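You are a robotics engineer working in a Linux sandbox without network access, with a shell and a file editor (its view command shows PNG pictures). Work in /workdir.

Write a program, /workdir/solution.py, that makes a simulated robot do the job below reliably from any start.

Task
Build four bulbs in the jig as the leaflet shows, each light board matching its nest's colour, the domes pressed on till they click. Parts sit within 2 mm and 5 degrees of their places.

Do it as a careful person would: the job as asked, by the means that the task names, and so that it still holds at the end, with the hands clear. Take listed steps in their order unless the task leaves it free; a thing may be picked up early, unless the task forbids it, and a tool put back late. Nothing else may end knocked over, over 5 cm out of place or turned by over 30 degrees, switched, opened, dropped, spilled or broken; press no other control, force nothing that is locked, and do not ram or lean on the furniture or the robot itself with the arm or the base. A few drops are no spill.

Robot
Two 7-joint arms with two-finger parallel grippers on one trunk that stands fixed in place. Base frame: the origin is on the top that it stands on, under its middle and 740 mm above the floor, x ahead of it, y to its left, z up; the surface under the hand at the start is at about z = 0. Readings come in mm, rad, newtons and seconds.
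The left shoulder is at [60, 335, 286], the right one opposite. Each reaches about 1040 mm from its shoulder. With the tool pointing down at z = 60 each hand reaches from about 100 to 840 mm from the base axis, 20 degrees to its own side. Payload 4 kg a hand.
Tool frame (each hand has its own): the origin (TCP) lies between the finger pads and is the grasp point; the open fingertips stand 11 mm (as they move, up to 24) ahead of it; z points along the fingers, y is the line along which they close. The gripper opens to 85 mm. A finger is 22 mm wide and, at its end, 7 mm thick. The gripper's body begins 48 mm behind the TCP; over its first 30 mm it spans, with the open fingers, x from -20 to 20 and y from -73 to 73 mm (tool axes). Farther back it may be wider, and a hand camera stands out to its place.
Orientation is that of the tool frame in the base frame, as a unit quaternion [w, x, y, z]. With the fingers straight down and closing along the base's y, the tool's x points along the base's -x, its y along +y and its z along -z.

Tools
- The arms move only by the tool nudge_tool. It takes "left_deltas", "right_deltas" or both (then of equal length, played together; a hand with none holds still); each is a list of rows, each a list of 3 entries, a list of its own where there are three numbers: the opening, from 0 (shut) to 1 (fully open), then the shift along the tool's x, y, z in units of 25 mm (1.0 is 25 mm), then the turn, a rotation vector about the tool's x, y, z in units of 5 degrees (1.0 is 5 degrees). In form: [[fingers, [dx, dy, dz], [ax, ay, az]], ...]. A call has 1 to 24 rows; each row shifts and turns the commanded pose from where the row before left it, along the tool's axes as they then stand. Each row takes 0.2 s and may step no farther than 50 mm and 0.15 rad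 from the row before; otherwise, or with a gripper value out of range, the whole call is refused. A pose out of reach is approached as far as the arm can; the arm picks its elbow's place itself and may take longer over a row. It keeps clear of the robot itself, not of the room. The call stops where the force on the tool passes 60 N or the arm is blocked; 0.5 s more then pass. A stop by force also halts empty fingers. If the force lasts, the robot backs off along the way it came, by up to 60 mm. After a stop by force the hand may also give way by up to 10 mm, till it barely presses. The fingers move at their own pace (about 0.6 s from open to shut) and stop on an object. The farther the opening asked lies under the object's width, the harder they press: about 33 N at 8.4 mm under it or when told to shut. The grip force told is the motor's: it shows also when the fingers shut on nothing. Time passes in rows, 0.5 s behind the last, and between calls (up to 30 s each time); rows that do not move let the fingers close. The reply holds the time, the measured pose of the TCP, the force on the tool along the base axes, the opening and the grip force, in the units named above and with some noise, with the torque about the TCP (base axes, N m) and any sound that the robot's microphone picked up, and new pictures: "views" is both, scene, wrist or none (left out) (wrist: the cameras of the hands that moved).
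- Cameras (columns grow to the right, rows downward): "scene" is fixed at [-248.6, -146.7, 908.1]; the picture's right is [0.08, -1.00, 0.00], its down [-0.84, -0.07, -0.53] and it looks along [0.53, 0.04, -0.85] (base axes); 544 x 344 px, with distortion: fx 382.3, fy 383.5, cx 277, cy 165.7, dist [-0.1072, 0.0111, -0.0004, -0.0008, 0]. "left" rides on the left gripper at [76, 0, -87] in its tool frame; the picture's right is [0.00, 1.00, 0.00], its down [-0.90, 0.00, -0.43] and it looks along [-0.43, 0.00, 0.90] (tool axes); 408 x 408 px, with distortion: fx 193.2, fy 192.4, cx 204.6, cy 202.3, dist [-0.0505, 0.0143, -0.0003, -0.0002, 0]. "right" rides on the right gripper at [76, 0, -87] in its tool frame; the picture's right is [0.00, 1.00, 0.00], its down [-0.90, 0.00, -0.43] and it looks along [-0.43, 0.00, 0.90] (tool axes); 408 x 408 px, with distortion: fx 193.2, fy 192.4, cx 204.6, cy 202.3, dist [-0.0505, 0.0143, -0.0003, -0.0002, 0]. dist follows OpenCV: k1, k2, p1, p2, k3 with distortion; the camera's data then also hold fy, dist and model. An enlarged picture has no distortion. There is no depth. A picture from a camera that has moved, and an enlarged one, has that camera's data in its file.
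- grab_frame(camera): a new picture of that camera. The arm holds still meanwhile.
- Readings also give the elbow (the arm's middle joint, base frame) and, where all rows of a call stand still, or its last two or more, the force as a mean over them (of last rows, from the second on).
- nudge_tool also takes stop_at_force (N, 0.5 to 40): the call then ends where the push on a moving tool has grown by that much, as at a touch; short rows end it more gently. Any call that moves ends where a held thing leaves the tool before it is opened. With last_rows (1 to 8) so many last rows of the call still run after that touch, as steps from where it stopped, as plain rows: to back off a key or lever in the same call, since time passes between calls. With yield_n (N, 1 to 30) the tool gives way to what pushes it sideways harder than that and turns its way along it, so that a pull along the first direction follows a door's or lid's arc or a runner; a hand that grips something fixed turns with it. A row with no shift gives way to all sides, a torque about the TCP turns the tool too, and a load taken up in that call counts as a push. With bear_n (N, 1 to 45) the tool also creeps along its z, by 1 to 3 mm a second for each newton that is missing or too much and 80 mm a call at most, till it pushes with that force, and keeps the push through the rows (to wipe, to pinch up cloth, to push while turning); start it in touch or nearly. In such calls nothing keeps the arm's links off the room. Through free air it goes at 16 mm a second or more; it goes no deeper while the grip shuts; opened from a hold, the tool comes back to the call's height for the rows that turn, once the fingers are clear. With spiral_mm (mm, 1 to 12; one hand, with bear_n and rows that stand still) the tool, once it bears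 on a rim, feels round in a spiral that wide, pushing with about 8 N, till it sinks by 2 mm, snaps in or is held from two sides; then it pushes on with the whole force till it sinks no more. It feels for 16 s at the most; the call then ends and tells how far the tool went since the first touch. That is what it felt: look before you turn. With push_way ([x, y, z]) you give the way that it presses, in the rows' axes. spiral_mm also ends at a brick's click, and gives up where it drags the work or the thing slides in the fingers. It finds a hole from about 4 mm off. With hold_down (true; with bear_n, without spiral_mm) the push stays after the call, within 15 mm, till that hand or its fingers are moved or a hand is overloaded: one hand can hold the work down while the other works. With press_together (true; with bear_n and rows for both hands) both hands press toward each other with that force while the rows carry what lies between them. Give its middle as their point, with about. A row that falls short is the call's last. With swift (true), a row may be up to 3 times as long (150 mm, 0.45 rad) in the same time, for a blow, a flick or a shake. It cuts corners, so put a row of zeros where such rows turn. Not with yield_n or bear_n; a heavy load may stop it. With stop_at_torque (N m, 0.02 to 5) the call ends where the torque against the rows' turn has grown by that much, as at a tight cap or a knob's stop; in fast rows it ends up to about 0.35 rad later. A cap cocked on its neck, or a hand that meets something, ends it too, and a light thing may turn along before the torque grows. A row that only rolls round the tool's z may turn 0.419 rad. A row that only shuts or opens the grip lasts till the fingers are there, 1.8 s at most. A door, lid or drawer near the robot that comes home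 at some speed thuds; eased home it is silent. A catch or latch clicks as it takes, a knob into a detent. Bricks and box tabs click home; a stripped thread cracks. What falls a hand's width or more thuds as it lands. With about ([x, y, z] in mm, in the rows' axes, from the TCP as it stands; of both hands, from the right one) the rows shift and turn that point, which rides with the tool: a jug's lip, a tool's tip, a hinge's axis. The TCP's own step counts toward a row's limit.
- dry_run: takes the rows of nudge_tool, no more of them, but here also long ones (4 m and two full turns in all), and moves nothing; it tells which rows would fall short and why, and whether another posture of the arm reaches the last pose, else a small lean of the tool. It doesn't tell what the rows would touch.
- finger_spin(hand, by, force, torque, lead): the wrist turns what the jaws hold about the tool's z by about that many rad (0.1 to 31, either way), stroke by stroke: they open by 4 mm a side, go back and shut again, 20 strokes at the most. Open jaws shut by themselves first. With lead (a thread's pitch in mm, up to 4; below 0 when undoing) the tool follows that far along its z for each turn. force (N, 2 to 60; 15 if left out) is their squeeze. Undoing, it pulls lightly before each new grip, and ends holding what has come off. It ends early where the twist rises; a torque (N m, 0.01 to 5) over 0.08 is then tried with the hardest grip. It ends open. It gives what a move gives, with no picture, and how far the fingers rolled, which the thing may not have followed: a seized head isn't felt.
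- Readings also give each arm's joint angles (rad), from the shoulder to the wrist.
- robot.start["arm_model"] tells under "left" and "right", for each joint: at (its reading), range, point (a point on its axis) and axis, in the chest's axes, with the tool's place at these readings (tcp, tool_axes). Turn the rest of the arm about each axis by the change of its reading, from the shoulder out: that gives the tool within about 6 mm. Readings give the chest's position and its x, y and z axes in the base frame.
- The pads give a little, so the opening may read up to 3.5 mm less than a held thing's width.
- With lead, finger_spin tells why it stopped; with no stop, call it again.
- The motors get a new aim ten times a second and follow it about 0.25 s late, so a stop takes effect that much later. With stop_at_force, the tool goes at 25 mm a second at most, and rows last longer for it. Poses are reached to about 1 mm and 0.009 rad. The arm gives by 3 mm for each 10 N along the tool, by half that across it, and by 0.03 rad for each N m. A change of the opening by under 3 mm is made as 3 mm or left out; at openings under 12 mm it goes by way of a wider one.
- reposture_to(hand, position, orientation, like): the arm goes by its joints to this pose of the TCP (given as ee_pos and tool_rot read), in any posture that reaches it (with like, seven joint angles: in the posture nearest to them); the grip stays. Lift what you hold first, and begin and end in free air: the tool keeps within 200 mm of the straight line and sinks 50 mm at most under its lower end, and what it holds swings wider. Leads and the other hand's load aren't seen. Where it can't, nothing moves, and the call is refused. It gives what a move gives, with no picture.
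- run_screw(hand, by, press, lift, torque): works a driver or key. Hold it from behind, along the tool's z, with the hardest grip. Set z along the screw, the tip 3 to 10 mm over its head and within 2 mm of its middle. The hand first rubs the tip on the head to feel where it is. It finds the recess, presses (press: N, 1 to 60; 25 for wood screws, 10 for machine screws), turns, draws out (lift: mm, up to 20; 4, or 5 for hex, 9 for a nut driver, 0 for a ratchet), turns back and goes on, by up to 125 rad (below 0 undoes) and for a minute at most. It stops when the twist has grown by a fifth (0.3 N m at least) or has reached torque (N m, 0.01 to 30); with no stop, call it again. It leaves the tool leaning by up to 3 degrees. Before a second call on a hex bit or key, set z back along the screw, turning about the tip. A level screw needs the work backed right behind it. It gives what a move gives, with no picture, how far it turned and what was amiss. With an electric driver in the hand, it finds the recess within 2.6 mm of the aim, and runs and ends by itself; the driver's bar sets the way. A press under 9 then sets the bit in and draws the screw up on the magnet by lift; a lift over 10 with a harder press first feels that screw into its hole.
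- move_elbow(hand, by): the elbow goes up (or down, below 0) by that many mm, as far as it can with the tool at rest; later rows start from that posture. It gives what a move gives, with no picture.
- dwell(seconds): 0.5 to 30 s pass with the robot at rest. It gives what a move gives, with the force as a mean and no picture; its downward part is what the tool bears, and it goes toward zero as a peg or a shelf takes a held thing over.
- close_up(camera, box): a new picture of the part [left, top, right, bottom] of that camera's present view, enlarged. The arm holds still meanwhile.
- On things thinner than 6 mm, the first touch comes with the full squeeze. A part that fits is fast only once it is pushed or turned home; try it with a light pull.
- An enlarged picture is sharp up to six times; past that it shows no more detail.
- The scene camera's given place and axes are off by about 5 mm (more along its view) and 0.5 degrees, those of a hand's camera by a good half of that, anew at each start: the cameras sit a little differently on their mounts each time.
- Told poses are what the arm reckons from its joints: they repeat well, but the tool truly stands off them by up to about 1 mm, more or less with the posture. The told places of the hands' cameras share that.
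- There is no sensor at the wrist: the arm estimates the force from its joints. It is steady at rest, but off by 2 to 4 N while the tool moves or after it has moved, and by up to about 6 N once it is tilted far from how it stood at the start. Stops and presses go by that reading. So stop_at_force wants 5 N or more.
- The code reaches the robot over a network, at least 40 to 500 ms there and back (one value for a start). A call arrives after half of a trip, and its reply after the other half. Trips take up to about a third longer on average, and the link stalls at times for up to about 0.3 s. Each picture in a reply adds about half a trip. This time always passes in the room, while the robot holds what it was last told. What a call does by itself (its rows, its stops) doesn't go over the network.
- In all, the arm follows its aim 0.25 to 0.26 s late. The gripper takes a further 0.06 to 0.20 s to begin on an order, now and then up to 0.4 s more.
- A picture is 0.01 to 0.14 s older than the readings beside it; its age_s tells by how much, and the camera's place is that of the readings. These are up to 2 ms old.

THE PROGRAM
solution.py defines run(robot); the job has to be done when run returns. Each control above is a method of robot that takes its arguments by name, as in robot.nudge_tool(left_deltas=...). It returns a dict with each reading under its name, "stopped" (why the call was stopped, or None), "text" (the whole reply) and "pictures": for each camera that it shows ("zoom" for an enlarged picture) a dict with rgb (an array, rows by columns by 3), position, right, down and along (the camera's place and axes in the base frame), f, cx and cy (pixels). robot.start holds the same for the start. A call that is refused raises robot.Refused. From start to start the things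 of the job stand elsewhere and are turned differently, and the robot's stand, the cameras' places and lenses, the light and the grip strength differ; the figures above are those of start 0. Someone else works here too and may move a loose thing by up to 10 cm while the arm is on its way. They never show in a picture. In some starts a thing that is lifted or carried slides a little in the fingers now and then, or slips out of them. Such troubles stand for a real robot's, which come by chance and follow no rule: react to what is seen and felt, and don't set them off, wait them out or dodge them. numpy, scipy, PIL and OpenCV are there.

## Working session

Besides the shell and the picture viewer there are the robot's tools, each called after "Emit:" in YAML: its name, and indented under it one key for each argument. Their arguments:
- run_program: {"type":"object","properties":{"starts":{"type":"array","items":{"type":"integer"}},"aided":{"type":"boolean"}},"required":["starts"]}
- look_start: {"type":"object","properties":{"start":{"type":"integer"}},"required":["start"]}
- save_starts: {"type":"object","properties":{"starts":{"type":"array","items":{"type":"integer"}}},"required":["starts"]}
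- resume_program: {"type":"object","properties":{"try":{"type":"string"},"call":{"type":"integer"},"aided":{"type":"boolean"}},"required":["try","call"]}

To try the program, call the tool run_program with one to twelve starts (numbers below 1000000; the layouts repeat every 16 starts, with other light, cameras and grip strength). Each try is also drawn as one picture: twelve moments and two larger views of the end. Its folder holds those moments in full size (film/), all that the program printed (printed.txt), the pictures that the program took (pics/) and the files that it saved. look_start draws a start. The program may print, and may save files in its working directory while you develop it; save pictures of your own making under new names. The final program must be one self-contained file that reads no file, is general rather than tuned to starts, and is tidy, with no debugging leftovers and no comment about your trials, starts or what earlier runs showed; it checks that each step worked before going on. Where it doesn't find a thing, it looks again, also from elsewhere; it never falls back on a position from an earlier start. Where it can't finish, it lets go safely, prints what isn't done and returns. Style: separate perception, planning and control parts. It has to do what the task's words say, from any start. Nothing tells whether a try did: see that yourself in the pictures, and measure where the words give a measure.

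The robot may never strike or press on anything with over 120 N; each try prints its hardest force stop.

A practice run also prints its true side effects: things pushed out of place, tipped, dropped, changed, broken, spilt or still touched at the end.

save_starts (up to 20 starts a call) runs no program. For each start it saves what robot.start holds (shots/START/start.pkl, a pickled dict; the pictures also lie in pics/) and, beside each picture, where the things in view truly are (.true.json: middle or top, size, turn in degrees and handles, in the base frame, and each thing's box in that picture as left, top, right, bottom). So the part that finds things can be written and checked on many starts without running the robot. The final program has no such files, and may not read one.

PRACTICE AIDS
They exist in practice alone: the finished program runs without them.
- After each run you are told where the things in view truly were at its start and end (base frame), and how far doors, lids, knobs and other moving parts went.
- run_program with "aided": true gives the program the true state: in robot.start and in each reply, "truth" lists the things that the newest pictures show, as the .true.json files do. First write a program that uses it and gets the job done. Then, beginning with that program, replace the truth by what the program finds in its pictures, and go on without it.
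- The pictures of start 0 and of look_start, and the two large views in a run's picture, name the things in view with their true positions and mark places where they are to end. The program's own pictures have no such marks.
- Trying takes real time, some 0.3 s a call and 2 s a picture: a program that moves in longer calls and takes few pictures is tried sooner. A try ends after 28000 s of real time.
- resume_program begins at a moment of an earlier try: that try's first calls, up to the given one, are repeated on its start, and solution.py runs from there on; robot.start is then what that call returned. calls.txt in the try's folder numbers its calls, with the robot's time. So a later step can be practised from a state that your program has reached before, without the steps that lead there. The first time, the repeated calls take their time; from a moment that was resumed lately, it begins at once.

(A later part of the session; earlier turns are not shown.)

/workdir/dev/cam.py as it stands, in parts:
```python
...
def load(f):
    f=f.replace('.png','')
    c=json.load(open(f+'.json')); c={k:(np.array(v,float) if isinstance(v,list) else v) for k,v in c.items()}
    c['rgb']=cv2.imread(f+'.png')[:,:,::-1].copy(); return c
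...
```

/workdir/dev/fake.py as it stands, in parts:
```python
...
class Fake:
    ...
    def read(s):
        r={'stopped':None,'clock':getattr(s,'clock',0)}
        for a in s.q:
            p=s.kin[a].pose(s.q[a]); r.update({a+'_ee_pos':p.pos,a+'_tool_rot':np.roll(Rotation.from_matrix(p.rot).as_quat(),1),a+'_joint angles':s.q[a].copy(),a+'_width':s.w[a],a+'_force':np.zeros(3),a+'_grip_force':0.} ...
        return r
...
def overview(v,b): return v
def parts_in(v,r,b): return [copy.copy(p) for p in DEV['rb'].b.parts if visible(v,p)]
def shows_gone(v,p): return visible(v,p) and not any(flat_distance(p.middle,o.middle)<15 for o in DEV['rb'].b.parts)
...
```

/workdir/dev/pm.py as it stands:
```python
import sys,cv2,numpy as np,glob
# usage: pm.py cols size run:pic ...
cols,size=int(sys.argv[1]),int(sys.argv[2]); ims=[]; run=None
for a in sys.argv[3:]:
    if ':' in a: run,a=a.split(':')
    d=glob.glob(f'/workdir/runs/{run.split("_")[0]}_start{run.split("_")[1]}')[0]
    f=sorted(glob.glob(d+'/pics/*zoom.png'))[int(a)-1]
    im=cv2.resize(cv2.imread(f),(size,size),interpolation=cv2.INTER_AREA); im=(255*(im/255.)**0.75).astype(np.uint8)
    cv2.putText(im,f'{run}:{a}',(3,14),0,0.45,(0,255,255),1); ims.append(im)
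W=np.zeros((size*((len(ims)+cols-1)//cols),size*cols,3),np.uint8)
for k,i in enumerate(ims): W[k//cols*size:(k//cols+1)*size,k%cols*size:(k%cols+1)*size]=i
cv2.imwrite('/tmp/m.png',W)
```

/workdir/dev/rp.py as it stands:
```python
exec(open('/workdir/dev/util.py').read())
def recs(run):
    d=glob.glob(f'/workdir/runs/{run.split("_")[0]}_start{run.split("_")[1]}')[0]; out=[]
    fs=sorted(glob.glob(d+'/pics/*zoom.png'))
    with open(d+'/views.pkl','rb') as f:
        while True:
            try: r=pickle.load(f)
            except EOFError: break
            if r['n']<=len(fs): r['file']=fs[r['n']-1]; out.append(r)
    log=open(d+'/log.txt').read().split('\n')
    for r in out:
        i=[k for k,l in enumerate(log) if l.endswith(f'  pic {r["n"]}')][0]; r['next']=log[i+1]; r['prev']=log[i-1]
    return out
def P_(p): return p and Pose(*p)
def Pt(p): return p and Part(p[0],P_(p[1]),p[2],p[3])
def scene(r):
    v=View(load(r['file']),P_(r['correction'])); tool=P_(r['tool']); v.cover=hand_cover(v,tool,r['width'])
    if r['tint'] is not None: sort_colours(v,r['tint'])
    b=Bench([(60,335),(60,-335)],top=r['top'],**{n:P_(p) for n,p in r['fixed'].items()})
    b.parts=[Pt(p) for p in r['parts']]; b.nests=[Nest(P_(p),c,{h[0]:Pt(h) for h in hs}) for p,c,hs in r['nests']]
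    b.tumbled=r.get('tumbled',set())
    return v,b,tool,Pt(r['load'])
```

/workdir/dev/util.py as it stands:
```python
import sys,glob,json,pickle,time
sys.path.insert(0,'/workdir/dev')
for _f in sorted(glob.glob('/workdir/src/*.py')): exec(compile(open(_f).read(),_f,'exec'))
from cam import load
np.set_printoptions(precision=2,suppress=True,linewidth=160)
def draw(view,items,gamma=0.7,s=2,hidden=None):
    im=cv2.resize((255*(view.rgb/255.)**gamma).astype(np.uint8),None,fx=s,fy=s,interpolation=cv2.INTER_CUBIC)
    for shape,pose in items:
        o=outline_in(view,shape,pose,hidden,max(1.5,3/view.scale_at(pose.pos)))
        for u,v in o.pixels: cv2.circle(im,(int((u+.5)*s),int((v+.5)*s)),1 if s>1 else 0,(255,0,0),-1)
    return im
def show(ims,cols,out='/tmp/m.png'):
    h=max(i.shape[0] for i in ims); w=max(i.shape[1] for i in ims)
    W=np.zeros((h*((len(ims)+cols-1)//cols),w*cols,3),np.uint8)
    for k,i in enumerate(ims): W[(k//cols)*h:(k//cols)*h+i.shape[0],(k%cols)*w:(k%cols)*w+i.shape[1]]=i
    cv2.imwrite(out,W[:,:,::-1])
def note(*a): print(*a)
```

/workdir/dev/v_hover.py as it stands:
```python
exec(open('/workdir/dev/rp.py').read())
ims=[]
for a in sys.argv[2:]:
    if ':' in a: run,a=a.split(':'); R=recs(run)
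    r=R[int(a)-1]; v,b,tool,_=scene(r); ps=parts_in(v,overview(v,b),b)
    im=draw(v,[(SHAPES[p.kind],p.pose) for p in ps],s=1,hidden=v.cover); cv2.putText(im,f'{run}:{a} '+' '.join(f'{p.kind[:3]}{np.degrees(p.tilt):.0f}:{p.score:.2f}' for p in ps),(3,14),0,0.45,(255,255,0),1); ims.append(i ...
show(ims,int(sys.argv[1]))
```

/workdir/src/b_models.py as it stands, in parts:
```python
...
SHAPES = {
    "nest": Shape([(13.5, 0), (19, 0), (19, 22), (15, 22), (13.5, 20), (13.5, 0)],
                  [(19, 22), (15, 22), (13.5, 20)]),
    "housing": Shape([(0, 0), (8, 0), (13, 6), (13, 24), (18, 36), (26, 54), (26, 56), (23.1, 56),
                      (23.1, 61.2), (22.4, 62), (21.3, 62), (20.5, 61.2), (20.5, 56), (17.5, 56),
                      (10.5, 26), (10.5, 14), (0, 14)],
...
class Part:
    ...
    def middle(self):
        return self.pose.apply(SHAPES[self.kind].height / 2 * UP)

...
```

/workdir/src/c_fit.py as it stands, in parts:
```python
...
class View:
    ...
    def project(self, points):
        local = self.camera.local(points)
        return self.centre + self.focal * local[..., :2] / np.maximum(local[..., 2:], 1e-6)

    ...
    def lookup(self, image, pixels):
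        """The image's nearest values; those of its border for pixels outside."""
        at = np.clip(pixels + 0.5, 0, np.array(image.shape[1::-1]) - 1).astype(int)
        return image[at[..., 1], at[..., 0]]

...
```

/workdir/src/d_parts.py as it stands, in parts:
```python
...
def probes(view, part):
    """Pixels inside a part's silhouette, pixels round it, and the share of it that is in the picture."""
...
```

View /tmp/m.png

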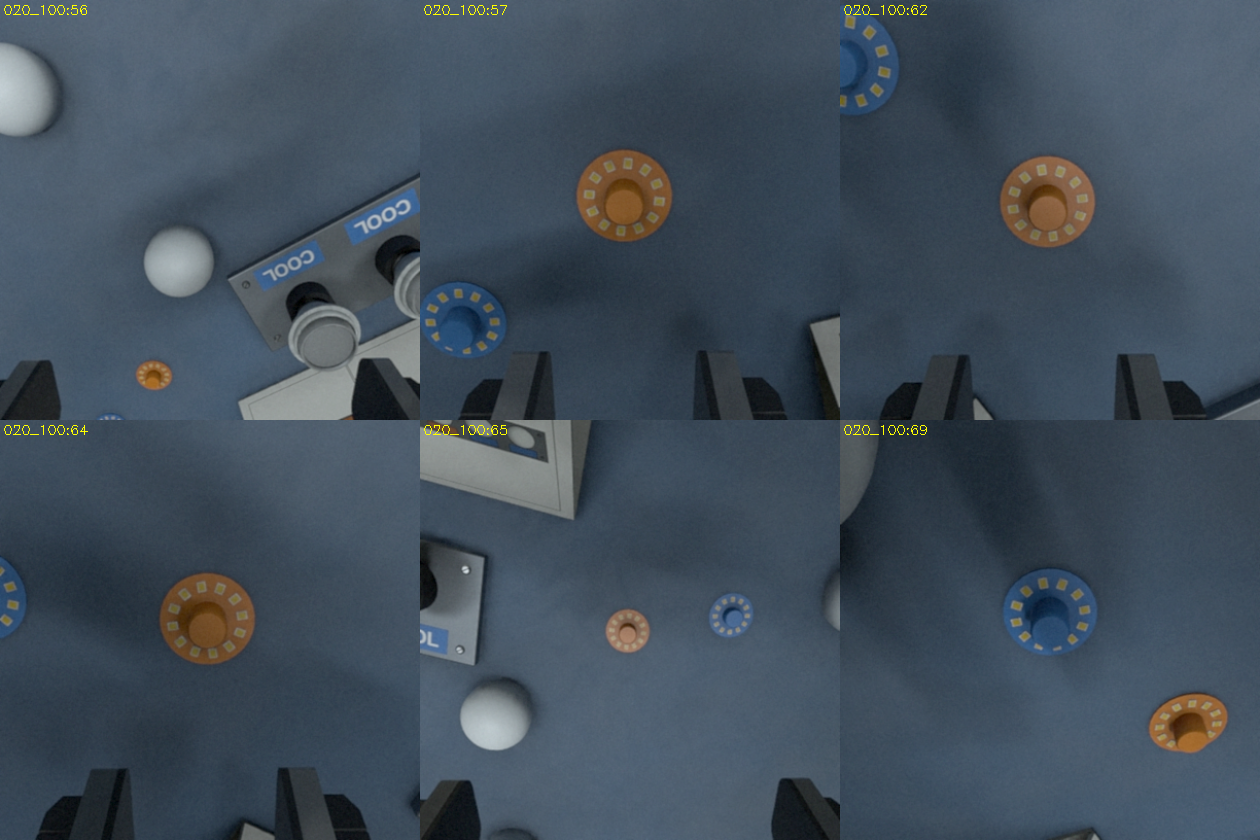

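```bash
cd /workdir && export OMP_NUM_THREADS=1 && python3 dev/v_hover.py 3 020_100:56 57 62 64 65 69; python3 - <<'EOF'
exec(open('/workdir/dev/rp.py').read())
R=recs('020_100')
for r in R:
    ps=[(p[0],p[2],np.round(p[1][0]),round(p[3],2)) for p in r['parts'] if p[0]=='board']
    if r['n']>14 and r['n']<58: print(r['n'],len(ps),r['tumbled'],[tuple(p[2][:2]) for p in ps] if r['n'] in(15,30,53,54) else '')
EOF
```

```text
15 4 set() [(np.float64(611.0), np.float64(-339.0)), (np.float64(550.0), np.float64(-537.0)), (np.float64(686.0), np.float64(-369.0)), (np.float64(730.0), np.float64(-228.0))]
16 4 set() 
17 4 set() 
18 4 set() 
19 4 {'housing'} 
20 4 {'housing'} 
21 4 {'housing'} 
22 4 {'housing'} 
23 4 {'housing'} 
24 4 {'housing'} 
25 4 {'housing'} 
26 4 {'housing'} 
27 4 {'housing'} 
28 4 {'housing'} 
29 4 {'housing'} 
30 3 {'housing'} [(np.float64(550.0), np.float64(-537.0)), (np.float64(686.0), np.float64(-369.0)), (np.float64(730.0), np.float64(-228.0))]
31 3 {'housing'} 
32 3 {'housing'} 
33 3 {'housing'} 
34 3 {'housing'} 
35 3 {'housing'} 
36 3 {'housing'} 
37 3 {'housing'} 
38 3 {'housing'} 
39 3 {'housing'} 
40 3 {'housing'} 
41 3 {'housing'} 
42 3 {'housing'} 
43 3 {'housing'} 
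44 3 {'housing'} 
45 3 {'housing'} 
46 3 {'housing'} 
47 3 {'housing'} 
48 3 {'housing'} 
49 3 {'housing'} 
50 3 {'housing'} 
51 3 {'housing'} 
52 3 {'housing'} 
53 3 {'housing'} [(np.float64(550.0), np.float64(-537.0)), (np.float64(686.0), np.float64(-369.0)), (np.float64(730.0), np.float64(-228.0))]
54 3 {'housing', 'board'} [(np.float64(550.0), np.float64(-537.0)), (np.float64(686.0), np.float64(-369.0)), (np.float64(730.0), np.float64(-228.0))]
55 3 {'housing', 'board'} 
56 3 {'housing', 'board'} 
57 4 {'housing', 'board'} 
```

View /tmp/m.png

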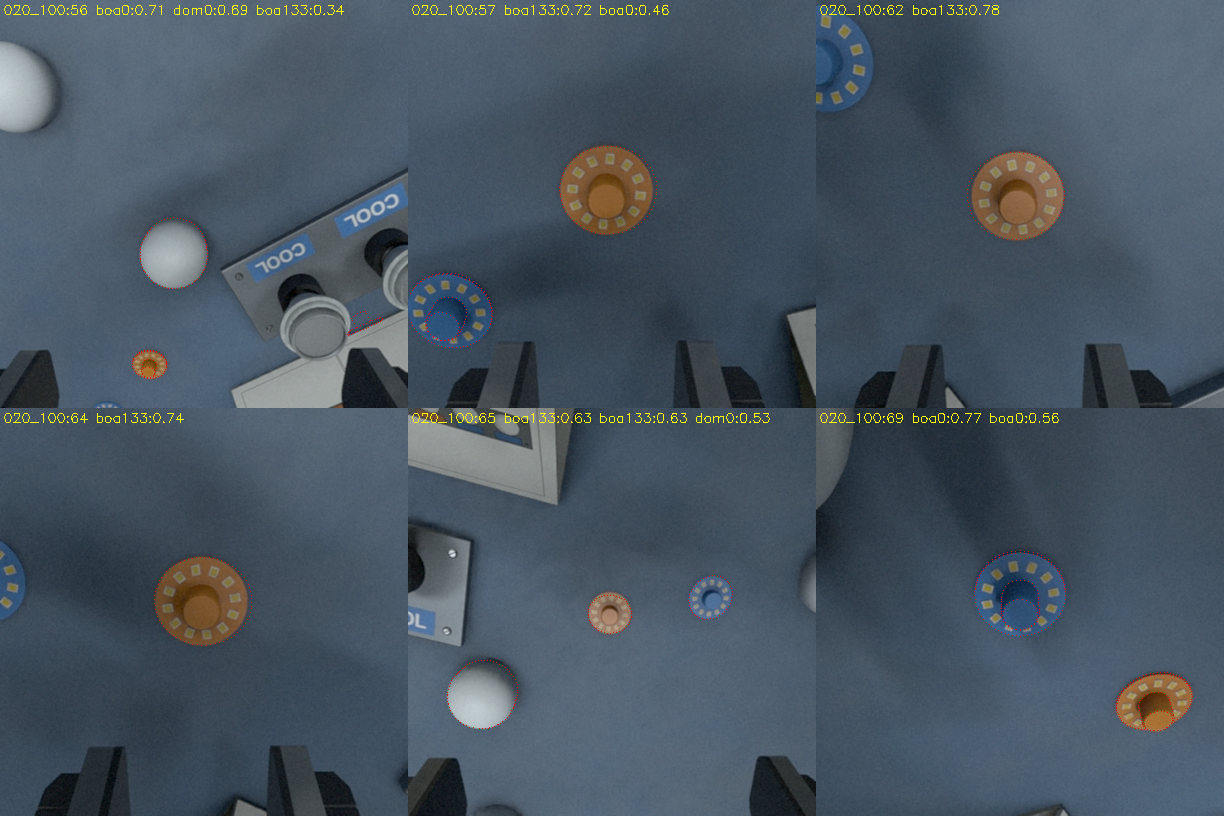

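```bash
cd /workdir && export OMP_NUM_THREADS=1 && python3 dev/pm.py 6 250 017_50:17 18 017_55:36 017_56:17 017_58:17 017_58:29 017_53:17 18 017_63:45 46 017_48:25 017_55:24 017_50:21 22 017_56:40 41 017_58:39 017_60:18 017_48:19 017_50:25 017_63:25 017_48:21 017_55:20 017_60:23; cp /tmp/m.png /tmp/m1.png; python3 dev/pm.py 4 330 020_100:29 28 17 18 020_77:19 20 21 22; grep -B7 -A12 "isn't in the" runs/020_start77/log.txt runs/020_start100/log.txt -h | cut -c1-220
```

```text
196   down end [ 0.2 -0.1 -0.4] F [0.6 0.4 2.5]
199   pic 23
199   placed True [0.2 0.3 0. ] sup 0.71
204   press housing first 0.1 last 0.1 clicked False push 0
206 housing [ 214.8 -305.1   31. ] tilt 0 left 3 cost 1.7 lean 12 slant 0
220   pic 24
220   seen [ 0.6 -0.5  0. ] score 0.47
229 SETBACK the housing isn't in the left hand; the opening is 44.0 mm
243   pic 25
243 look round [ 215.1 -305.4   31. ] ['board [ 369.3 -218.8    6.4] 0 0.65', 'dome [ 250.7 -498.6   22.3] 0 0.60', 'sink [ 326.8 -305.7    6.8] 0 0.58', 'driver [ 218.7 -133.    19.5] 0 0.57', 'housing [ 275.4 -347.    
243 housing [ 275.4 -347.    19.4] tilt 74 left 3 cost 7.2 lean 29 slant 0
266   pic 26
266   seen [0.7 0.2 0. ] score 0.57
273   grasped width 51.7 force 37 lag [ 0.2 -0.1  0.4]
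287   pic 27
287   held FREE [-5.8  0.3  3.2] tilt [ 0.2 -0.2 -0.2] sup 0.65 level 0.12
287   seat [ 0.5 -2.4  0. ] sup 0.84 n 219
293   down end [ 0.4 -0.1  1.5] F [-0.3 -1.9  3.3]
296   pic 28
296   placed False [ 0.4 -1.1  0. ] sup 0.43
--
125   down end [ 0.2 -0.4  0. ] F [1.  0.1 0.8]
127   pic 17
127   placed True [-0.3  0.   0. ] sup 0.69
134   press housing first 0.1 last 0.1 clicked False push 0
136 housing [286.6 274.9  31. ] tilt 0 right 3 cost 0.6 lean 0 slant 0
155   pic 18
155   seen [ 1.8 -1.6  0. ] score 0.50
164 SETBACK the housing isn't in the right hand; the opening is 43.9 mm
173   pic 19
173 look round [288.3 273.2  31. ] ['driver [121.1 199.2  19.5] 0 0.54', 'housing [364.6 197.7  31. ] 0 0.51', 'housing [394.9 263.4  19.4] 74 0.44']
173 housing [244.  -19.7  19.4] tilt 74 right 3 cost 6.9 lean 14 slant 0
185   pic 20
185   seen [-3.1  1.5  0. ] score 0.43
185 SETBACK the housing needs another grip
185 housing [364.6 197.7  31. ] tilt 0 right 2 cost 1.0 lean 0 slant 0
205   pic 21
205   seen [-0.3 -0.2  0. ] score 0.51
213   grasped width 51.5 force 32 lag [-0.   0.1 -0.2]
223   pic 22
223   held level [ 0.1 -0.2  0. ] tilt [0. 0. 0.] sup 0.58 level 0.58
```

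View /tmp/m1.png

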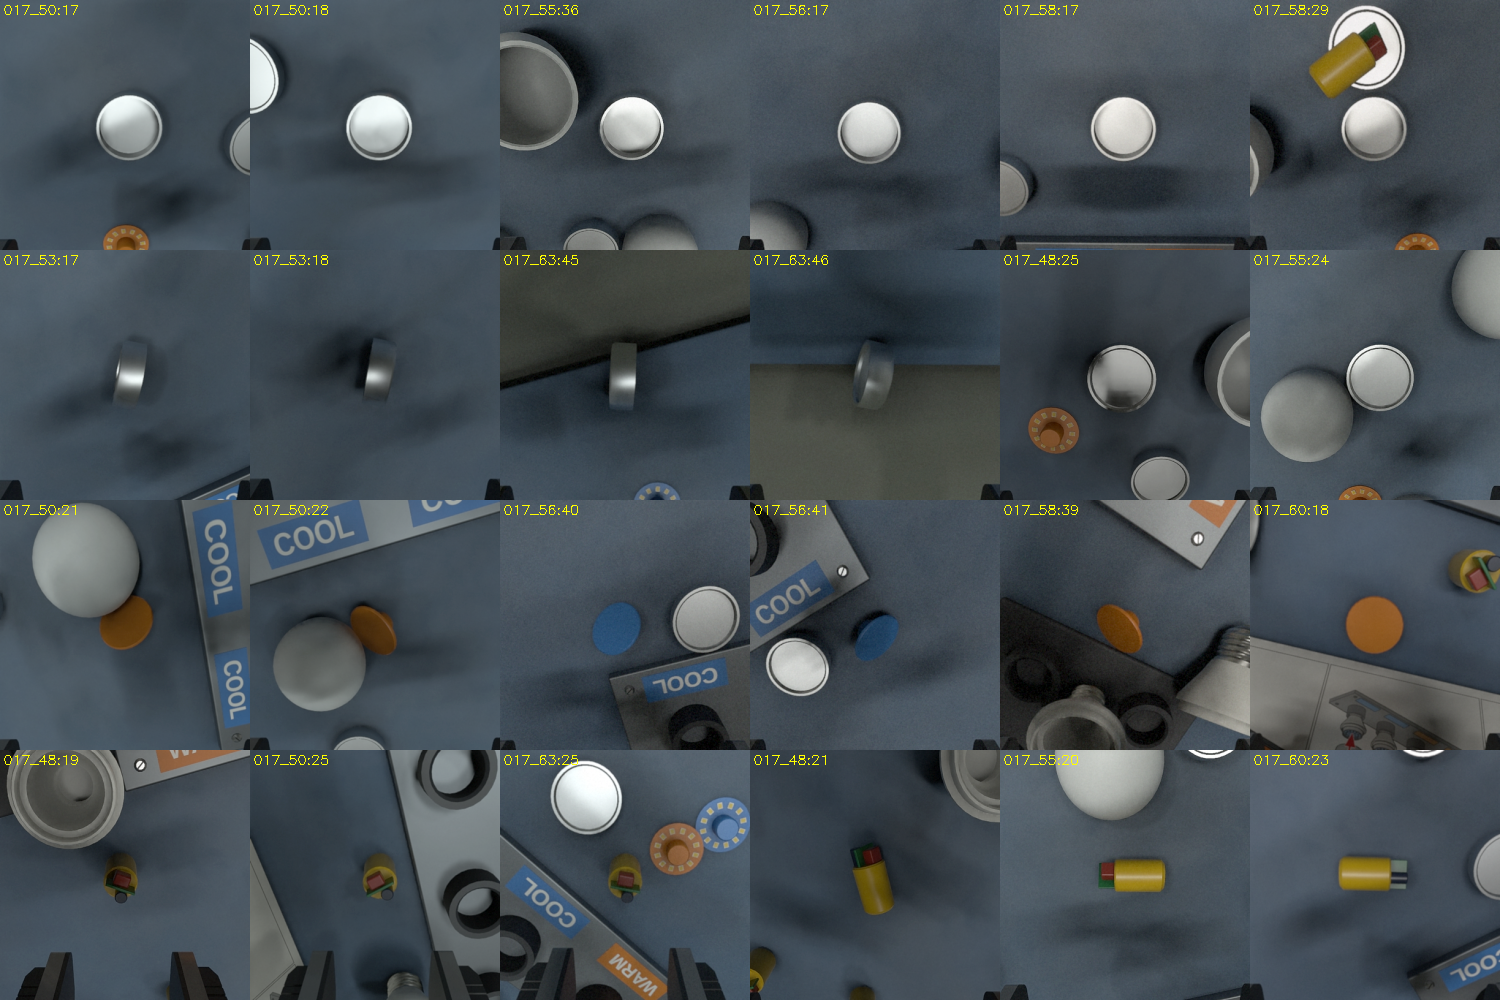

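View /tmp/m.png

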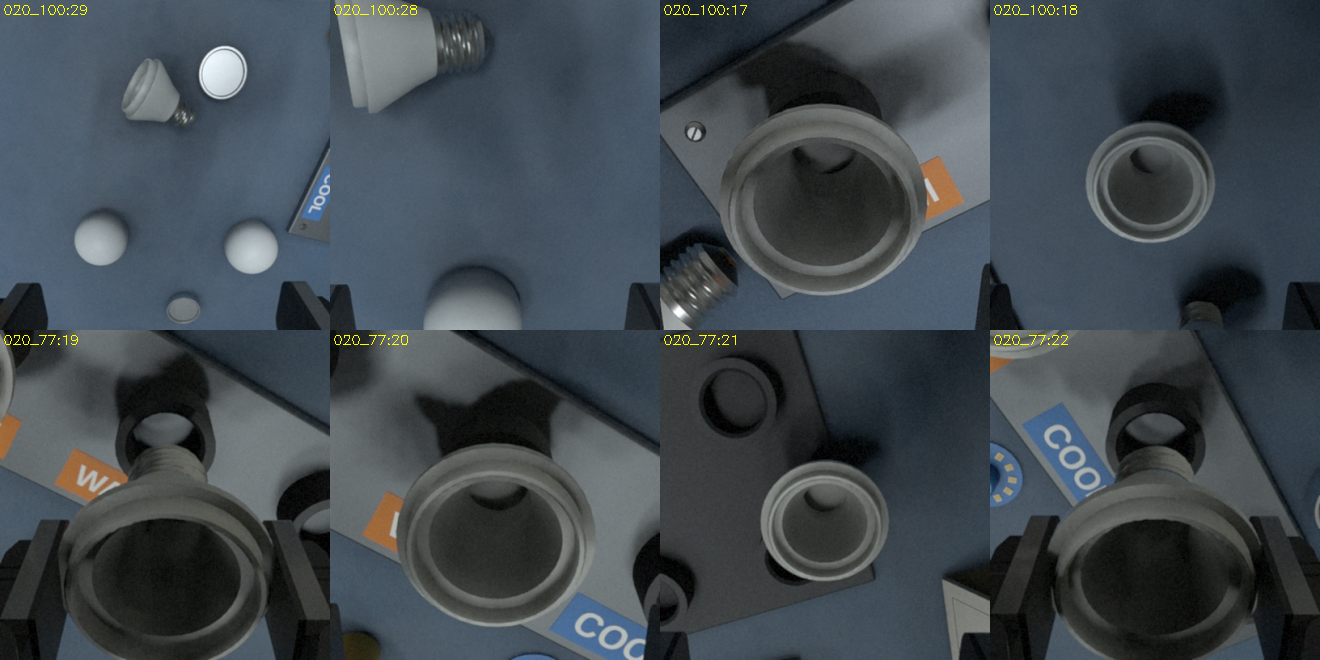

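```bash
cd /workdir && cat src/d_bench.py src/e_close.py
```

```text
# ======================================================================================
# Perception: colours, and the things that stay on the bench
# ======================================================================================

def chroma(view):
    """Warmth (red over blue), greenness and brightness of each pixel, on a log scale."""
    red, green, blue = np.moveaxis(np.log(cv2.GaussianBlur(view.rgb.astype(np.float32), (0, 0), 1.2) + 4), 2, 0)
    return red - blue, green - (red + blue) / 2, (red + green + blue) / 3


def table_tint(views):
    """The warmth of the table top, the commonest of the bluer colours, as this camera shows it."""
    warmth = np.concatenate([chroma(view)[0][::4, ::4].ravel() for view in views])
    counts, edges = np.histogram(warmth[warmth < np.percentile(warmth, 60)], bins=100, range=(-1.5, 0.5))
    return float(edges[np.convolve(counts, np.hanning(9), "same").argmax()] + 0.01)


def sort_colours(view, tint):
    """Gives a view its masks: for each class of colour, how far each pixel belongs to it, from 0 to 1."""
    def over(values, threshold, width):
        return np.clip((values - threshold) / width + 0.5, 0, 1)

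    warmth, greenness, brightness = chroma(view)
    warmth = warmth - tint
    table = over(-np.abs(warmth - 0.02), -0.18, 0.08)
    sums = cv2.GaussianBlur(cv2.resize(np.dstack([table * brightness, table]), (32, 32), interpolation=cv2.INTER_AREA),
                            (0, 0), 3.0)
    level = (sums[..., 0] + 1e-3 * np.median(brightness)) / (sums[..., 1] + 1e-3)
    brightness = brightness - cv2.resize(level, brightness.shape[::-1])
    slope = np.sqrt(view.tensor[..., 0] + view.tensor[..., 2])
    busy = over(cv2.GaussianBlur(slope, (0, 0), 1.5), 0.025 + 0.4 * view.grain, 0.015)
    table *= (1 - over(brightness, 0.4, 0.2)) * (1 - busy * over(brightness, 0.03, 0.1))
    grey = np.maximum(over(warmth, 0.2, 0.08), over(brightness, 0.55, 0.2) * over(warmth, 0.05, 0.1))
    grey *= over(-warmth, -0.85, 0.15)
    light = grey * over(brightness, -0.05, 0.3)
    view.tint, view.brightness = tint, brightness
    view.masks = {
        "table": table,
        "grey": grey,
        "light": light,
        "dark": grey * over(-brightness, 0.1, 0.2),
        "plain": light * over(-slope, -0.03 - 0.6 * view.grain, 0.02),
        "warm": over(warmth, 0.65, 0.3),
        "orange": over(warmth, 0.7, 0.3) * over(0.25 * (warmth + tint) - greenness, 0.0, 0.1),
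        "blue": over(-warmth, -0.02, 0.15) * over(brightness, -0.25, 0.2) * (1 - table),
    }
    return view


def agreement(views, marks, places):
    """For each place (x, y, angle) of a thing: how well its marks (points, mask, sign) fit the views."""
    c, s = np.cos(places[:, 2:]), np.sin(places[:, 2:])
    total = np.zeros(len(places))
    for points, mask, sign in marks:
        x, y, z = points.T
        world = np.stack([places[:, :1] + c * x - s * y, places[:, 1:2] + s * x + c * y, z + 0 * c], -1)
        votes, seen = 0, 0
        for view in views:
            pixels = view.project(world)
            inside = view.inside(pixels)
            votes, seen = votes + inside * (2 * view.lookup(view.masks[mask], pixels) - 1), seen + inside
        total += sign * (votes / np.maximum(seen, 1)).mean(1)
    return total / sum(abs(sign) for _, _, sign in marks)


def find_place(views, marks, places, step):
    """The best pose for a thing with these marks(margin), searched from coarse to fine; and its score."""
    rough = [(points[::1 + len(points) // 16], mask, sign) for points, mask, sign in marks(step / 2)]
    scores = np.concatenate([agreement(views, rough, batch) for batch in np.array_split(places, 20)])
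    around = grid(*[(-1, 0, 1)] * 3) * [1, 1, 2 / np.ptp(rough[0][0][:, 0])]
    found = []
    for place in places[np.argsort(-scores)[:6]]:
        for size in step * 0.75 ** np.arange(2, 12):
            trials = place + size * around
            scores = agreement(views, marks(max(4.0, size)), trials)
            place = trials[scores.argmax()]
        found.append((scores.max(), place))
    score, (x, y, angle) = max(found, key=lambda entry: entry[0])
    return standing(x, y, angle=angle), score


def border(low, high, margin, height=0.0):
    """Points round a rectangle, margin outside of it."""
    (left, near), (right, far) = np.subtract(low, margin), np.add(high, margin)
    corners = np.array([(left, near), (right, near), (right, far), (left, far)])
    points = np.vstack([np.linspace(a, b, 12, endpoint=False) for a, b in zip(corners, np.roll(corners, -1, 0))])
    return np.column_stack([points, np.full(len(points), height)])


def label_points(k):
    return border((-28, -10), (28, 10), -2.0, NEST_FLOOR) + [(k - 1.5) * NEST_PITCH, LABEL_OFFSET, 0]


def leaflet_marks(margin):
    length = np.hypot(*LEAFLET_TOP)
    lean = np.array([X, [0, *np.divide(LEAFLET_TOP, length)], 0 * UP])
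    inner, outer = (border((-LEAFLET_WIDTH / 2, 0), (LEAFLET_WIDTH / 2, length), m) @ lean for m in (-margin, margin))
    return [(inner[inner[:, 2] < 150], "light", 1), (outer[outer[:, 2] < 150], "table", 1)]


def jig_marks(margin):
    labels = np.vstack([label_points(k)[::3] for k in range(4)])
    rings = np.vstack([[(k - 1.5) * NEST_PITCH, 0, 32] + 17 * heading(a) for k in range(4) for a in range(6)])
    return [(border(*JIG_PLATE, -margin, NEST_FLOOR), "table", -1), (border(*JIG_PLATE, margin), "table", 1),
            (labels, "grey", -0.5), (rings, "light", -0.5)]


def tray_marks(margin):
    return [(border(*TRAY_PLATE, -margin, TRAY_FLOOR), "dark", 1), (border(*TRAY_PLATE, margin), "table", 1)]


def extend_table(bench, views):
    """Widens the table's outline by all of its top that the views show."""
    seen = [view.on_level(np.argwhere(cv2.erode(view.masks["table"], np.ones((9, 9)))[::4, ::4] > 0.9)[:, ::-1] * 4, 0)
            for view in views]
    seen = np.vstack([bench.top] + [points[np.linalg.norm(points, axis=1) < 1100, :2] for points in seen])
    if len(seen):
        bench.top = cv2.convexHull(seen.astype(np.float32), clockwise=False)[:, 0]


def find_wall(hull, leaflet):
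    """The table's back edge: the longest side of its outline behind the leaflet."""
    sides = [standing(*a, angle=np.arctan2(*(a - b)[::-1])) for a, b in zip(hull, np.roll(hull, -1, 0))]
    lengths = np.linalg.norm(hull - np.roll(hull, -1, 0), axis=1)
    behind = [(length, side) for length, side in zip(lengths, sides)
              if angle_between(side.rot[:, 1], leaflet.rot[:, 1]) < 0.6 and side.local(leaflet.pos)[1] < -100]
    if behind:
        return max(behind, key=lambda entry: entry[0])[1]
    return leaflet.shifted(LEAFLET_DEPTH * leaflet.rot[:, 1])


def find_bench(views, bench):
    """Leaflet, wall, jig and tray, as far as the views show them."""
    def places(step, span, turns):
        spots = grid(np.arange(-100, 950, step), np.arange(-700, 450, step), np.arange(turns) * span / turns)
        points = spots * [1, 1, 0]
        shown = [v.inside(v.project(points)) * (1 - v.lookup(v.masks["table"], v.project(points))) for v in views]
        return spots[np.max(shown, 0) > 0.5]

    extend_table(bench, views)
    leaflet, score = find_place(views, leaflet_marks, places(40, 2 * np.pi, 24), 40)
    if score > 0.4:
        bench.leaflet, bench.wall = leaflet, find_wall(bench.top, leaflet)
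    jig, score = find_place(views, jig_marks, places(24, 2 * np.pi, 36), 24)
    if score > 0.4:
        bench.jig = jig
    tray, score = find_place(views, tray_marks, places(30, np.pi / 2, 6), 30)
    if score > 0.3:
        bench.tray = tray


def label_colour(views, jig, k):
    """The colour of the label at nest k, or None."""
    votes = {"orange": 0.0, "blue": 0.0}
    for view, colour in itertools.product(views, votes):
        pixels = view.project(jig.apply(label_points(k)))
        votes[colour] += (view.lookup(view.masks[colour], pixels) * view.inside(pixels)).sum()
    best, other = sorted(votes, key=votes.get, reverse=True)
    return best if votes[best] > 10 + 3 * votes[other] else None


# ======================================================================================
# Perception: close looks with a hand's camera
# ======================================================================================

# The share of its edges that shows a part to be seated; a driver lies too deep for that, and a dome has to click.
PLAIN_SUPPORT = {"housing": 0.5, "sink": 0.6, "board": 0.52}


def hand_cover(view, tool, opening, held=None):
    """A test of which points the fingers, and a held part, hide from the hand's camera."""
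    half, tip = opening / 2, fingertip_reach(opening)

    def hidden(points):
        sight = points[:, None] + (view.camera.pos - points)[:, None] * np.linspace(0, 0.7, 60)[:, None]
        x, y, z = np.moveaxis(tool.local(sight), -1, 0)
        beside = np.abs(y) - half
        covered = (np.abs(x) < FINGER_HALF_WIDTH + 1) & (z < tip + 1) & (beside > -0.7) & (beside < 9 + (tip - z) / 4)
        covered |= (np.abs(x) < 21) & (z < np.maximum(tip - 42 + 10 * np.minimum(beside, 0), -52))
        if held:
            for aside in (-1.2, 1.2):
                covered |= SHAPES[held.kind].contains(held.pose.local(sight + aside * tool.rot[:, 0]))
                covered |= SHAPES[held.kind].contains(held.pose.local(sight + aside * tool.rot[:, 1]))
        return covered.any(1)

    return hidden


def nest_row(x, y, angle):
    return [standing(*(np.array([x, y, 0]) + (k - 1.5) * NEST_PITCH * heading(angle))[:2], NEST_FLOOR)
            for k in range(4)]


def calibrate(views, nests):
    """Finds how the camera sits on its mount, and where the nests are, from views from several sides.

    Returns the camera's correction, the nests' poses and the typical miss in mm.
    """
    along = nests[-1].pos - nests[0].pos
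    guess = np.array([0, 0, 0, 0, 0, 0, *(nests[0].pos + along / 2)[:2], np.arctan2(along[1], along[0])])

    def correction(values):
        return Pose(values[:3], turn(values[3:6]))

    def misses(values):
        row, parts = nest_row(*values[6:]), []
        for view in views:
            view.camera = view.told @ correction(values)
        for view, k, local, found in sightings:
            miss = ((view.project(row[k].apply(local)) - found.pixels) * found.normals).sum(1)
            parts.append(miss / view.scale_at(row[k].pos))
        return np.concatenate(parts)

    def cost(values):
        return np.concatenate([misses(values) / 2.0, values[:3] / 2.5, values[3:6] / 0.005])

    for reach in (7.0, 2.0):
        sightings = []
        for view, (k, nest) in itertools.product(views, enumerate(nest_row(*guess[6:]))):
            view.camera = view.told @ correction(guess)
            if view.inside(view.project(nest.apply(SHAPES["nest"].height * UP)), margin=15):
                fit = fit_shape(view, SHAPES["nest"], nest, (X, Y), reach=reach, hidden=view.cover)
                if fit.support > 0.35:
                    sightings.append((view, k, fit.pose.local(fit.found.points), fit.found))
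        if len({id(view) for view, *_ in sightings}) < 2 or len(sightings) < 4:
            return None, nests, np.inf
        guess = least_squares(cost, guess, loss="soft_l1", f_scale=0.5, x_scale="jac").x
    return correction(guess), nest_row(*guess[6:]), float(np.sqrt(np.mean(misses(guess) ** 2)))


def sighting_of(known, parts):
    """The newest sighting of a part that was known, unless it has moved or fallen over."""
    return next((part for part in parts if part is not known and (part.kind, part.colour) == (known.kind, known.colour)
                 and flat_distance(part.middle, known.middle) < 20
                 and angle_between(part.pose.axis, known.pose.axis) < 0.6), None)


def moved_with(pose, before, after):
    """A pose that keeps its place on a part, when that is found to lie a little differently."""
    rot = turn_onto(before.pose.axis, after.pose.axis)
    return Pose(after.middle + rot @ (pose.pos - before.middle), rot @ pose.rot)


def fit_held(view, part, tool):
    """The pose of a part between the fingers: at the height it was taken at, or else slid and turned in them."""
    shape, closing = SHAPES[part.kind], tool.rot[:, 1]
    sight = unit(part.middle - view.camera.pos)
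    across = np.array([unit(np.cross(closing, sight)), closing])
    turns = np.array([closing, unit(np.cross(closing, part.pose.axis))])[:1 + (part.kind == "housing")]
    starts = []
    for depth, *angles in itertools.product((-6, -3, 0, 3, 6), *[(-0.2, -0.1, 0, 0.1, 0.2)] * len(turns)):
        rot = turn(angles @ turns)
        pose = Pose(part.middle + rot @ (part.pose.pos - part.middle) + depth * sight, rot @ part.pose.rot)
        starts.append(slide_to_edges(view, shape, pose, across, 7.0, view.cover))
    level = fit_shape(view, shape, part.pose, (X, Y), reach=3.0, hidden=view.cover)
    starts = [level.pose] + [pose for pose, _ in sorted(starts, key=lambda start: -start[1])[:6]]
    fits = [level] + [fit_shape(view, shape, pose, tool.rot.T, turns, hidden=view.cover) for pose in starts]

    def belief(fit):
        slide = np.linalg.norm(Part(part.kind, fit.pose).middle - part.middle)
        return fit.support + 0.08 * (fit is level) - 0.012 * slide - 0.4 * angle_between(fit.pose.axis, part.pose.axis)

    best = max(fits, key=belief)
    note("  held", "level" if best is level else "FREE", f"{tool.rot.T @ (Part(part.kind, best.pose).middle - part.middle)} tilt {np.degrees(tool.rot.T @ np.cross(part.pose.axis, best.pose.axis))} sup {best.support:.2f} level {level.support:.2f}")
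    return best.pose if best.support > 0.3 else part.pose


def fit_seat(view, nest, hidden):
    """The pose of the nest's housing, or of the empty nest."""
    kind = "housing" if nest.holds else "nest"
    pose = nest.holds[kind].pose if nest.holds else nest.pose
    fit = fit_shape(view, SHAPES[kind], pose, (X, Y), reach=3, hidden=hidden)
    note("  seat", fit.pose.pos - pose.pos, f"sup {fit.support:.2f} n {len(fit.found.points) if fit.found else 0}")
    return fit.pose if fit.support > 0.35 else pose


def shows_seated(view, part):
    """Whether the view plainly shows a part in its place; if so, that is brought up to date."""
    fit = fit_shape(view, SHAPES[part.kind], part.pose, (X, Y), reach=3, hidden=view.cover)
    seated = fit.support > PLAIN_SUPPORT[part.kind] and flat_distance(fit.pose.pos, part.pose.pos) < 1.6
    note("  placed", seated, fit.pose.pos - part.pose.pos, f"sup {fit.support:.2f}")
    if seated:
        part.pose = fit.pose
    return seated
```

```bash
cd /workdir && export OMP_NUM_THREADS=1 && python3 - <<'EOF'
exec(open('/workdir/dev/rp.py').read())
R=recs('020_100'); r=R[28]; v,b,tool,_=scene(r); o=overview(v,b)
p=[p for p in b.parts if p.kind=='board'][0]; print(p.middle, o.project(p.middle), o.rgb.shape)
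inner,outer,shown=probes(o,p); print(shown, o.lookup(o.masks['bare'],inner).mean(), shows_gone(o,p), v.cover(p.middle[None]))
print([(q.kind,q.middle,q.score) for q in parts_in(v,o,b)])
show([draw(o,[(SHAPES['board'],p.pose)]), np.dstack([cv2.resize(o.masks['bare'],None,fx=2,fy=2)*255]*3).astype(np.uint8)],2)
EOF
```

```text
[ 610.88 -339.1     6.45] [357.46 394.25] (408, 408, 3)
1.0 1.0 True [ True]
[('dome', array([ 484.23, -341.04,   22.25]), 0.6550414399113893), ('sink', array([ 315.73, -294.14,    6.85]), 0.6347544522396115), ('dome', array([ 394.38, -475.45,   22.25]), 0.5571045027838812), ('housing', array([ 312.1 , -349.44,   19.39]), 0.475102515412558), ('sink', array([ 525.28, -445.91,    6.85]), 0.3459046061622891)]
```

View /tmp/m.png

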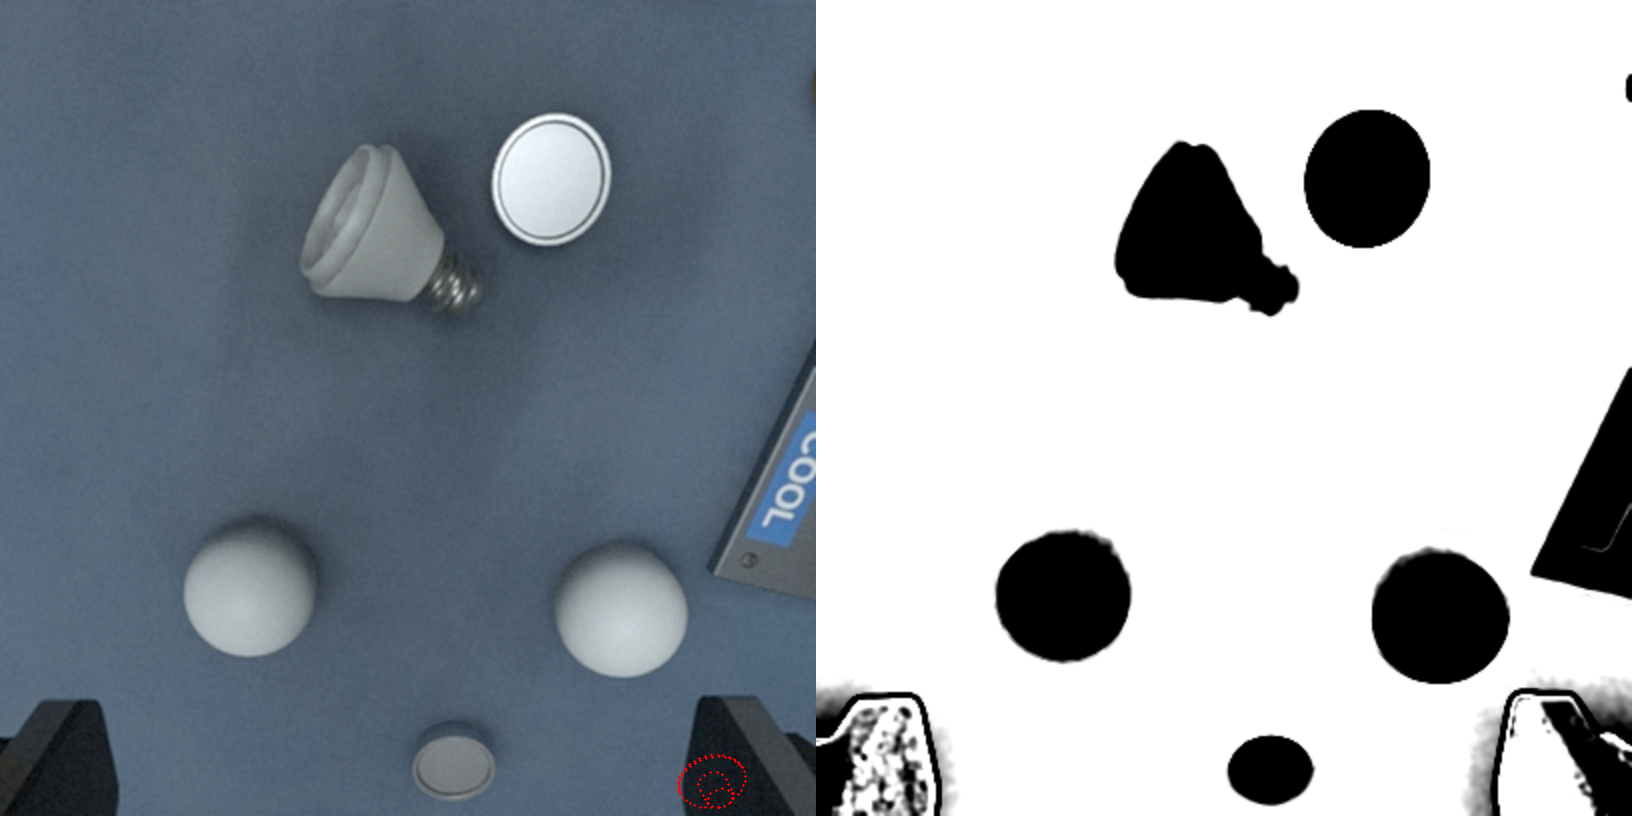

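```bash
cd /workdir && export OMP_NUM_THREADS=1 && cat dev/x_drop.py | head -60; cat dev/t_shape.py; python3 - <<'EOF'
import pickle
for e in pickle.load(open('/tmp/odd.pkl','rb')):
    if e[2] in('dome',): print(e)
EOF
```

```text
def run(robot):
    job = Job(robot)
    DEV["job"] = job
    right, left = job.arms
    job.scout.prepare()
    rng = np.random.default_rng(int(abs(right.lens["cx"]) * 1e4) % 100000 + int(abs(right.correction.pos[0]) * 1e4))
    b, pl = job.bench, job.planner
    name = lambda t: t["name"].split()[-1]
    for kind, mode in [("sink", "flip"), ("board", "flip"), ("dome", "flip"), ("driver", "slip"), ("sink", "slip"), ("board", "slip"),
                       ("dome", "slip"), ("board", "flip"), ("sink", "flip"), ("housing", "slip"), ("dome", "flip")]:
        try:
            opts = [c for p in b.parts if p.kind == kind and p.upright and p.score > 0.35 for c in pl.carries(p, b.nests[1:2]) if c.arm is right]
            if not opts:
                continue
            carry = min(opts, key=lambda c: c.cost)
            job.handler.take(carry)
            arm = carry.arm
            spot = pl.free_spots([])[0]
            room = pl.room(arm, 60, floor=40, load=arm.load)
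            pitch = 0 if mode == "slip" else np.radians(rng.uniform(88, 112) if kind != "sink" else rng.uniform(80, 115))
            z = 120 if mode == "slip" else 130 + 300 * max(0, -np.cos(pitch))
            tools = [Pose(spot + z * UP, tool_axes(y, -pitch if 0 else pitch * sg)) for y in YAWS for sg in (1, -1)]
            job.mover.go(arm, nearest(arm, pl.stations(arm, room, tools)), 40)
            tilt0, width = np.degrees(arm.held.tilt), arm.load.hold.width
            arm.load = None
            if mode == "slip":
                d = heading(rng.uniform(0, 7)) * 30
                arm.glide(arm.aim.shifted(-3 * d))
                rows = arm.rows_to([arm.aim.shifted(5 * d)], 30.01)
                for r in rows[1:]:
                    r[0] = (width + 3) / 85
                arm.opening = width + 3
                arm.call("nudge_tool", right_deltas=rows)
                arm.aim = arm.aim.shifted(5 * d)
            else:
                arm.set_opening(width + 10)
            arm.call("dwell", seconds=3)
            old = [p.middle for p in b.parts]
            job.scout.view_of(spot, 330, [right])
            new = [t for t in arm.readings["truth"] if name(t) == kind and all(flat_distance(np.array(t["centre"]), m) > 15 for m in old)]
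            note("DROP", kind, mode, f"{tilt0:.0f}", spot, [(t["centre"], t["tilt"]) for t in new])
            print(kind, mode, f"{tilt0:.0f}", [(round(flat_distance(np.array(t["centre"]), spot)), t["centre"][2], t["tilt"]) for t in new])
            for t in new[:1]:
                c = np.array(t["centre"])
                b.parts.append(Part(kind, resting_pose(kind, np.radians(t["tilt"]), 0).shifted(c * [1, 1, 0]), carry.part.colour, 0.1))
                for dist in (190, 190):
                    job.scout.view_of(c, dist, [right], 75)
        except Setback as e:
            print(kind, "setback", e)
            job.free_hands()
exec(open('/workdir/dev/rp.py').read())
import multiprocessing as mp
kind=sys.argv[1]
runs=[d.split('/')[-1].replace('start','') for a in('015','018') for d in sorted(glob.glob(f'/workdir/runs/{a}_*')) if glob.glob(d+'/views.pkl')]
D=[]
for run in runs:
    R=recs(run); c={'held':0,'placed':0}
    for r in R:
        w=r['next'].split()
        if len(w)>1 and w[1]=='held' and r['load'][0]==kind and c['held']<2:
            v,b,tool,L=scene(r); p=tool@L.pose
            if angle_between(tool.axis,-UP)<0.45: D.append(('held',v,p)); c['held']+=1
        if len(w)>1 and w[1]=='placed' and c['placed']<1 and R[r['n']-2]['load'] and R[r['n']-2]['load'][0]==kind:
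            v,b,tool,L=scene(r); p=min([n.holds[kind].pose for n in b.nests if kind in n.holds],key=lambda p:flat_distance(p.pos,tool.pos)); D.append(('placed',v,p)); c['placed']+=1
for i,(w,v,p) in enumerate(D):
    v.masks={}; v.brightness=None; D[i]=(w,v,fit_shape(v,SHAPES[kind],p,(X,Y),reach=3,hidden=v.cover).pose)
def dome(a):
    r0,r6,R,zc,top=a; arc=np.radians(np.arange(0,91,7.5))
    return Shape([(0,0),(r0,0),(r6,zc/2)]+list(zip(R*np.cos(arc),zc+(top-zc)*np.sin(arc))))
def board(a):
    R,t,r,h,c=a; return Shape([(0,0),(R,0),(R,t),(r,t),(r,h-c),(r-c,h),(0,h)],[(R,t),(r-c,h),(r,t)])
def driver(a):
    c,r,h,r2=a; return Shape([(0,0),(r-c,0),(r,c),(r,h),(r2,h+.7),(r2,39),(0,39)],[(r,h)],h+.1)
def sink(a):
    R,h,r1,r2,f=a; return Shape([(0,0),(R,0),(R,h),(r1,h),(r2,h-1.4),(r2,f),(0,f)],[(R,h),(r1,h),(r2,f)])
make,a={'dome':(dome,[26,27,27.5,16,44.5]),'board':(board,[17,1.6,7,13.4,.7]),'driver':(driver,[1,10,29.3,8]),'sink':(sink,[20,14,18.5,17.5,11])}[kind]
def score(a):
    s=make(a); return np.mean([fit_shape(v,s,p,(X,Y),hidden=v.cover).support for w,v,p in D])
a=np.array(a,float); best=score(a); print(len(D),'start',best,np.mean([fit_shape(v,SHAPES[kind],p,(X,Y),hidden=v.cover).support for w,v,p in D]))
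with mp.Pool(2) as Q:
    for step in (.6,.3,.3,.15):
        for i in range(len(a)):
            for _ in range(4):
                T=[a+s*step*np.eye(len(a))[i] for s in(-1,1)]; T=[t for t in T if t.min()>0.05]; S=Q.map(score,T)
                if max(S)>best+.002: best=max(S); a=T[int(np.argmax(S))]
                else: break
        print(step,a,best,flush=True)
(48, 18, 'dome', 'flip', [])
(48, 32, 'dome', 'slip', [])
(48, 43, 'dome', 'flip', [])
(50, 24, 'dome', 'flip', [])
(50, 38, 'dome', 'slip', [])
(50, 48, 'dome', 'flip', [])
(53, 21, 'dome', 'flip', [])
(53, 32, 'dome', 'slip', [])
(55, 31, 'dome', 'slip', [])
(55, 43, 'dome', 'flip', [([292.0, -342.0, 22.0], 0)])
(56, 37, 'dome', 'slip', [])
(56, 51, 'dome', 'flip', [])
(58, 24, 'dome', 'flip', [])
(58, 36, 'dome', 'slip', [])
(60, 34, 'dome', 'slip', [])
(63, 24, 'dome', 'flip', [])
(63, 38, 'dome', 'slip', [])
(63, 52, 'dome', 'flip', [])
```

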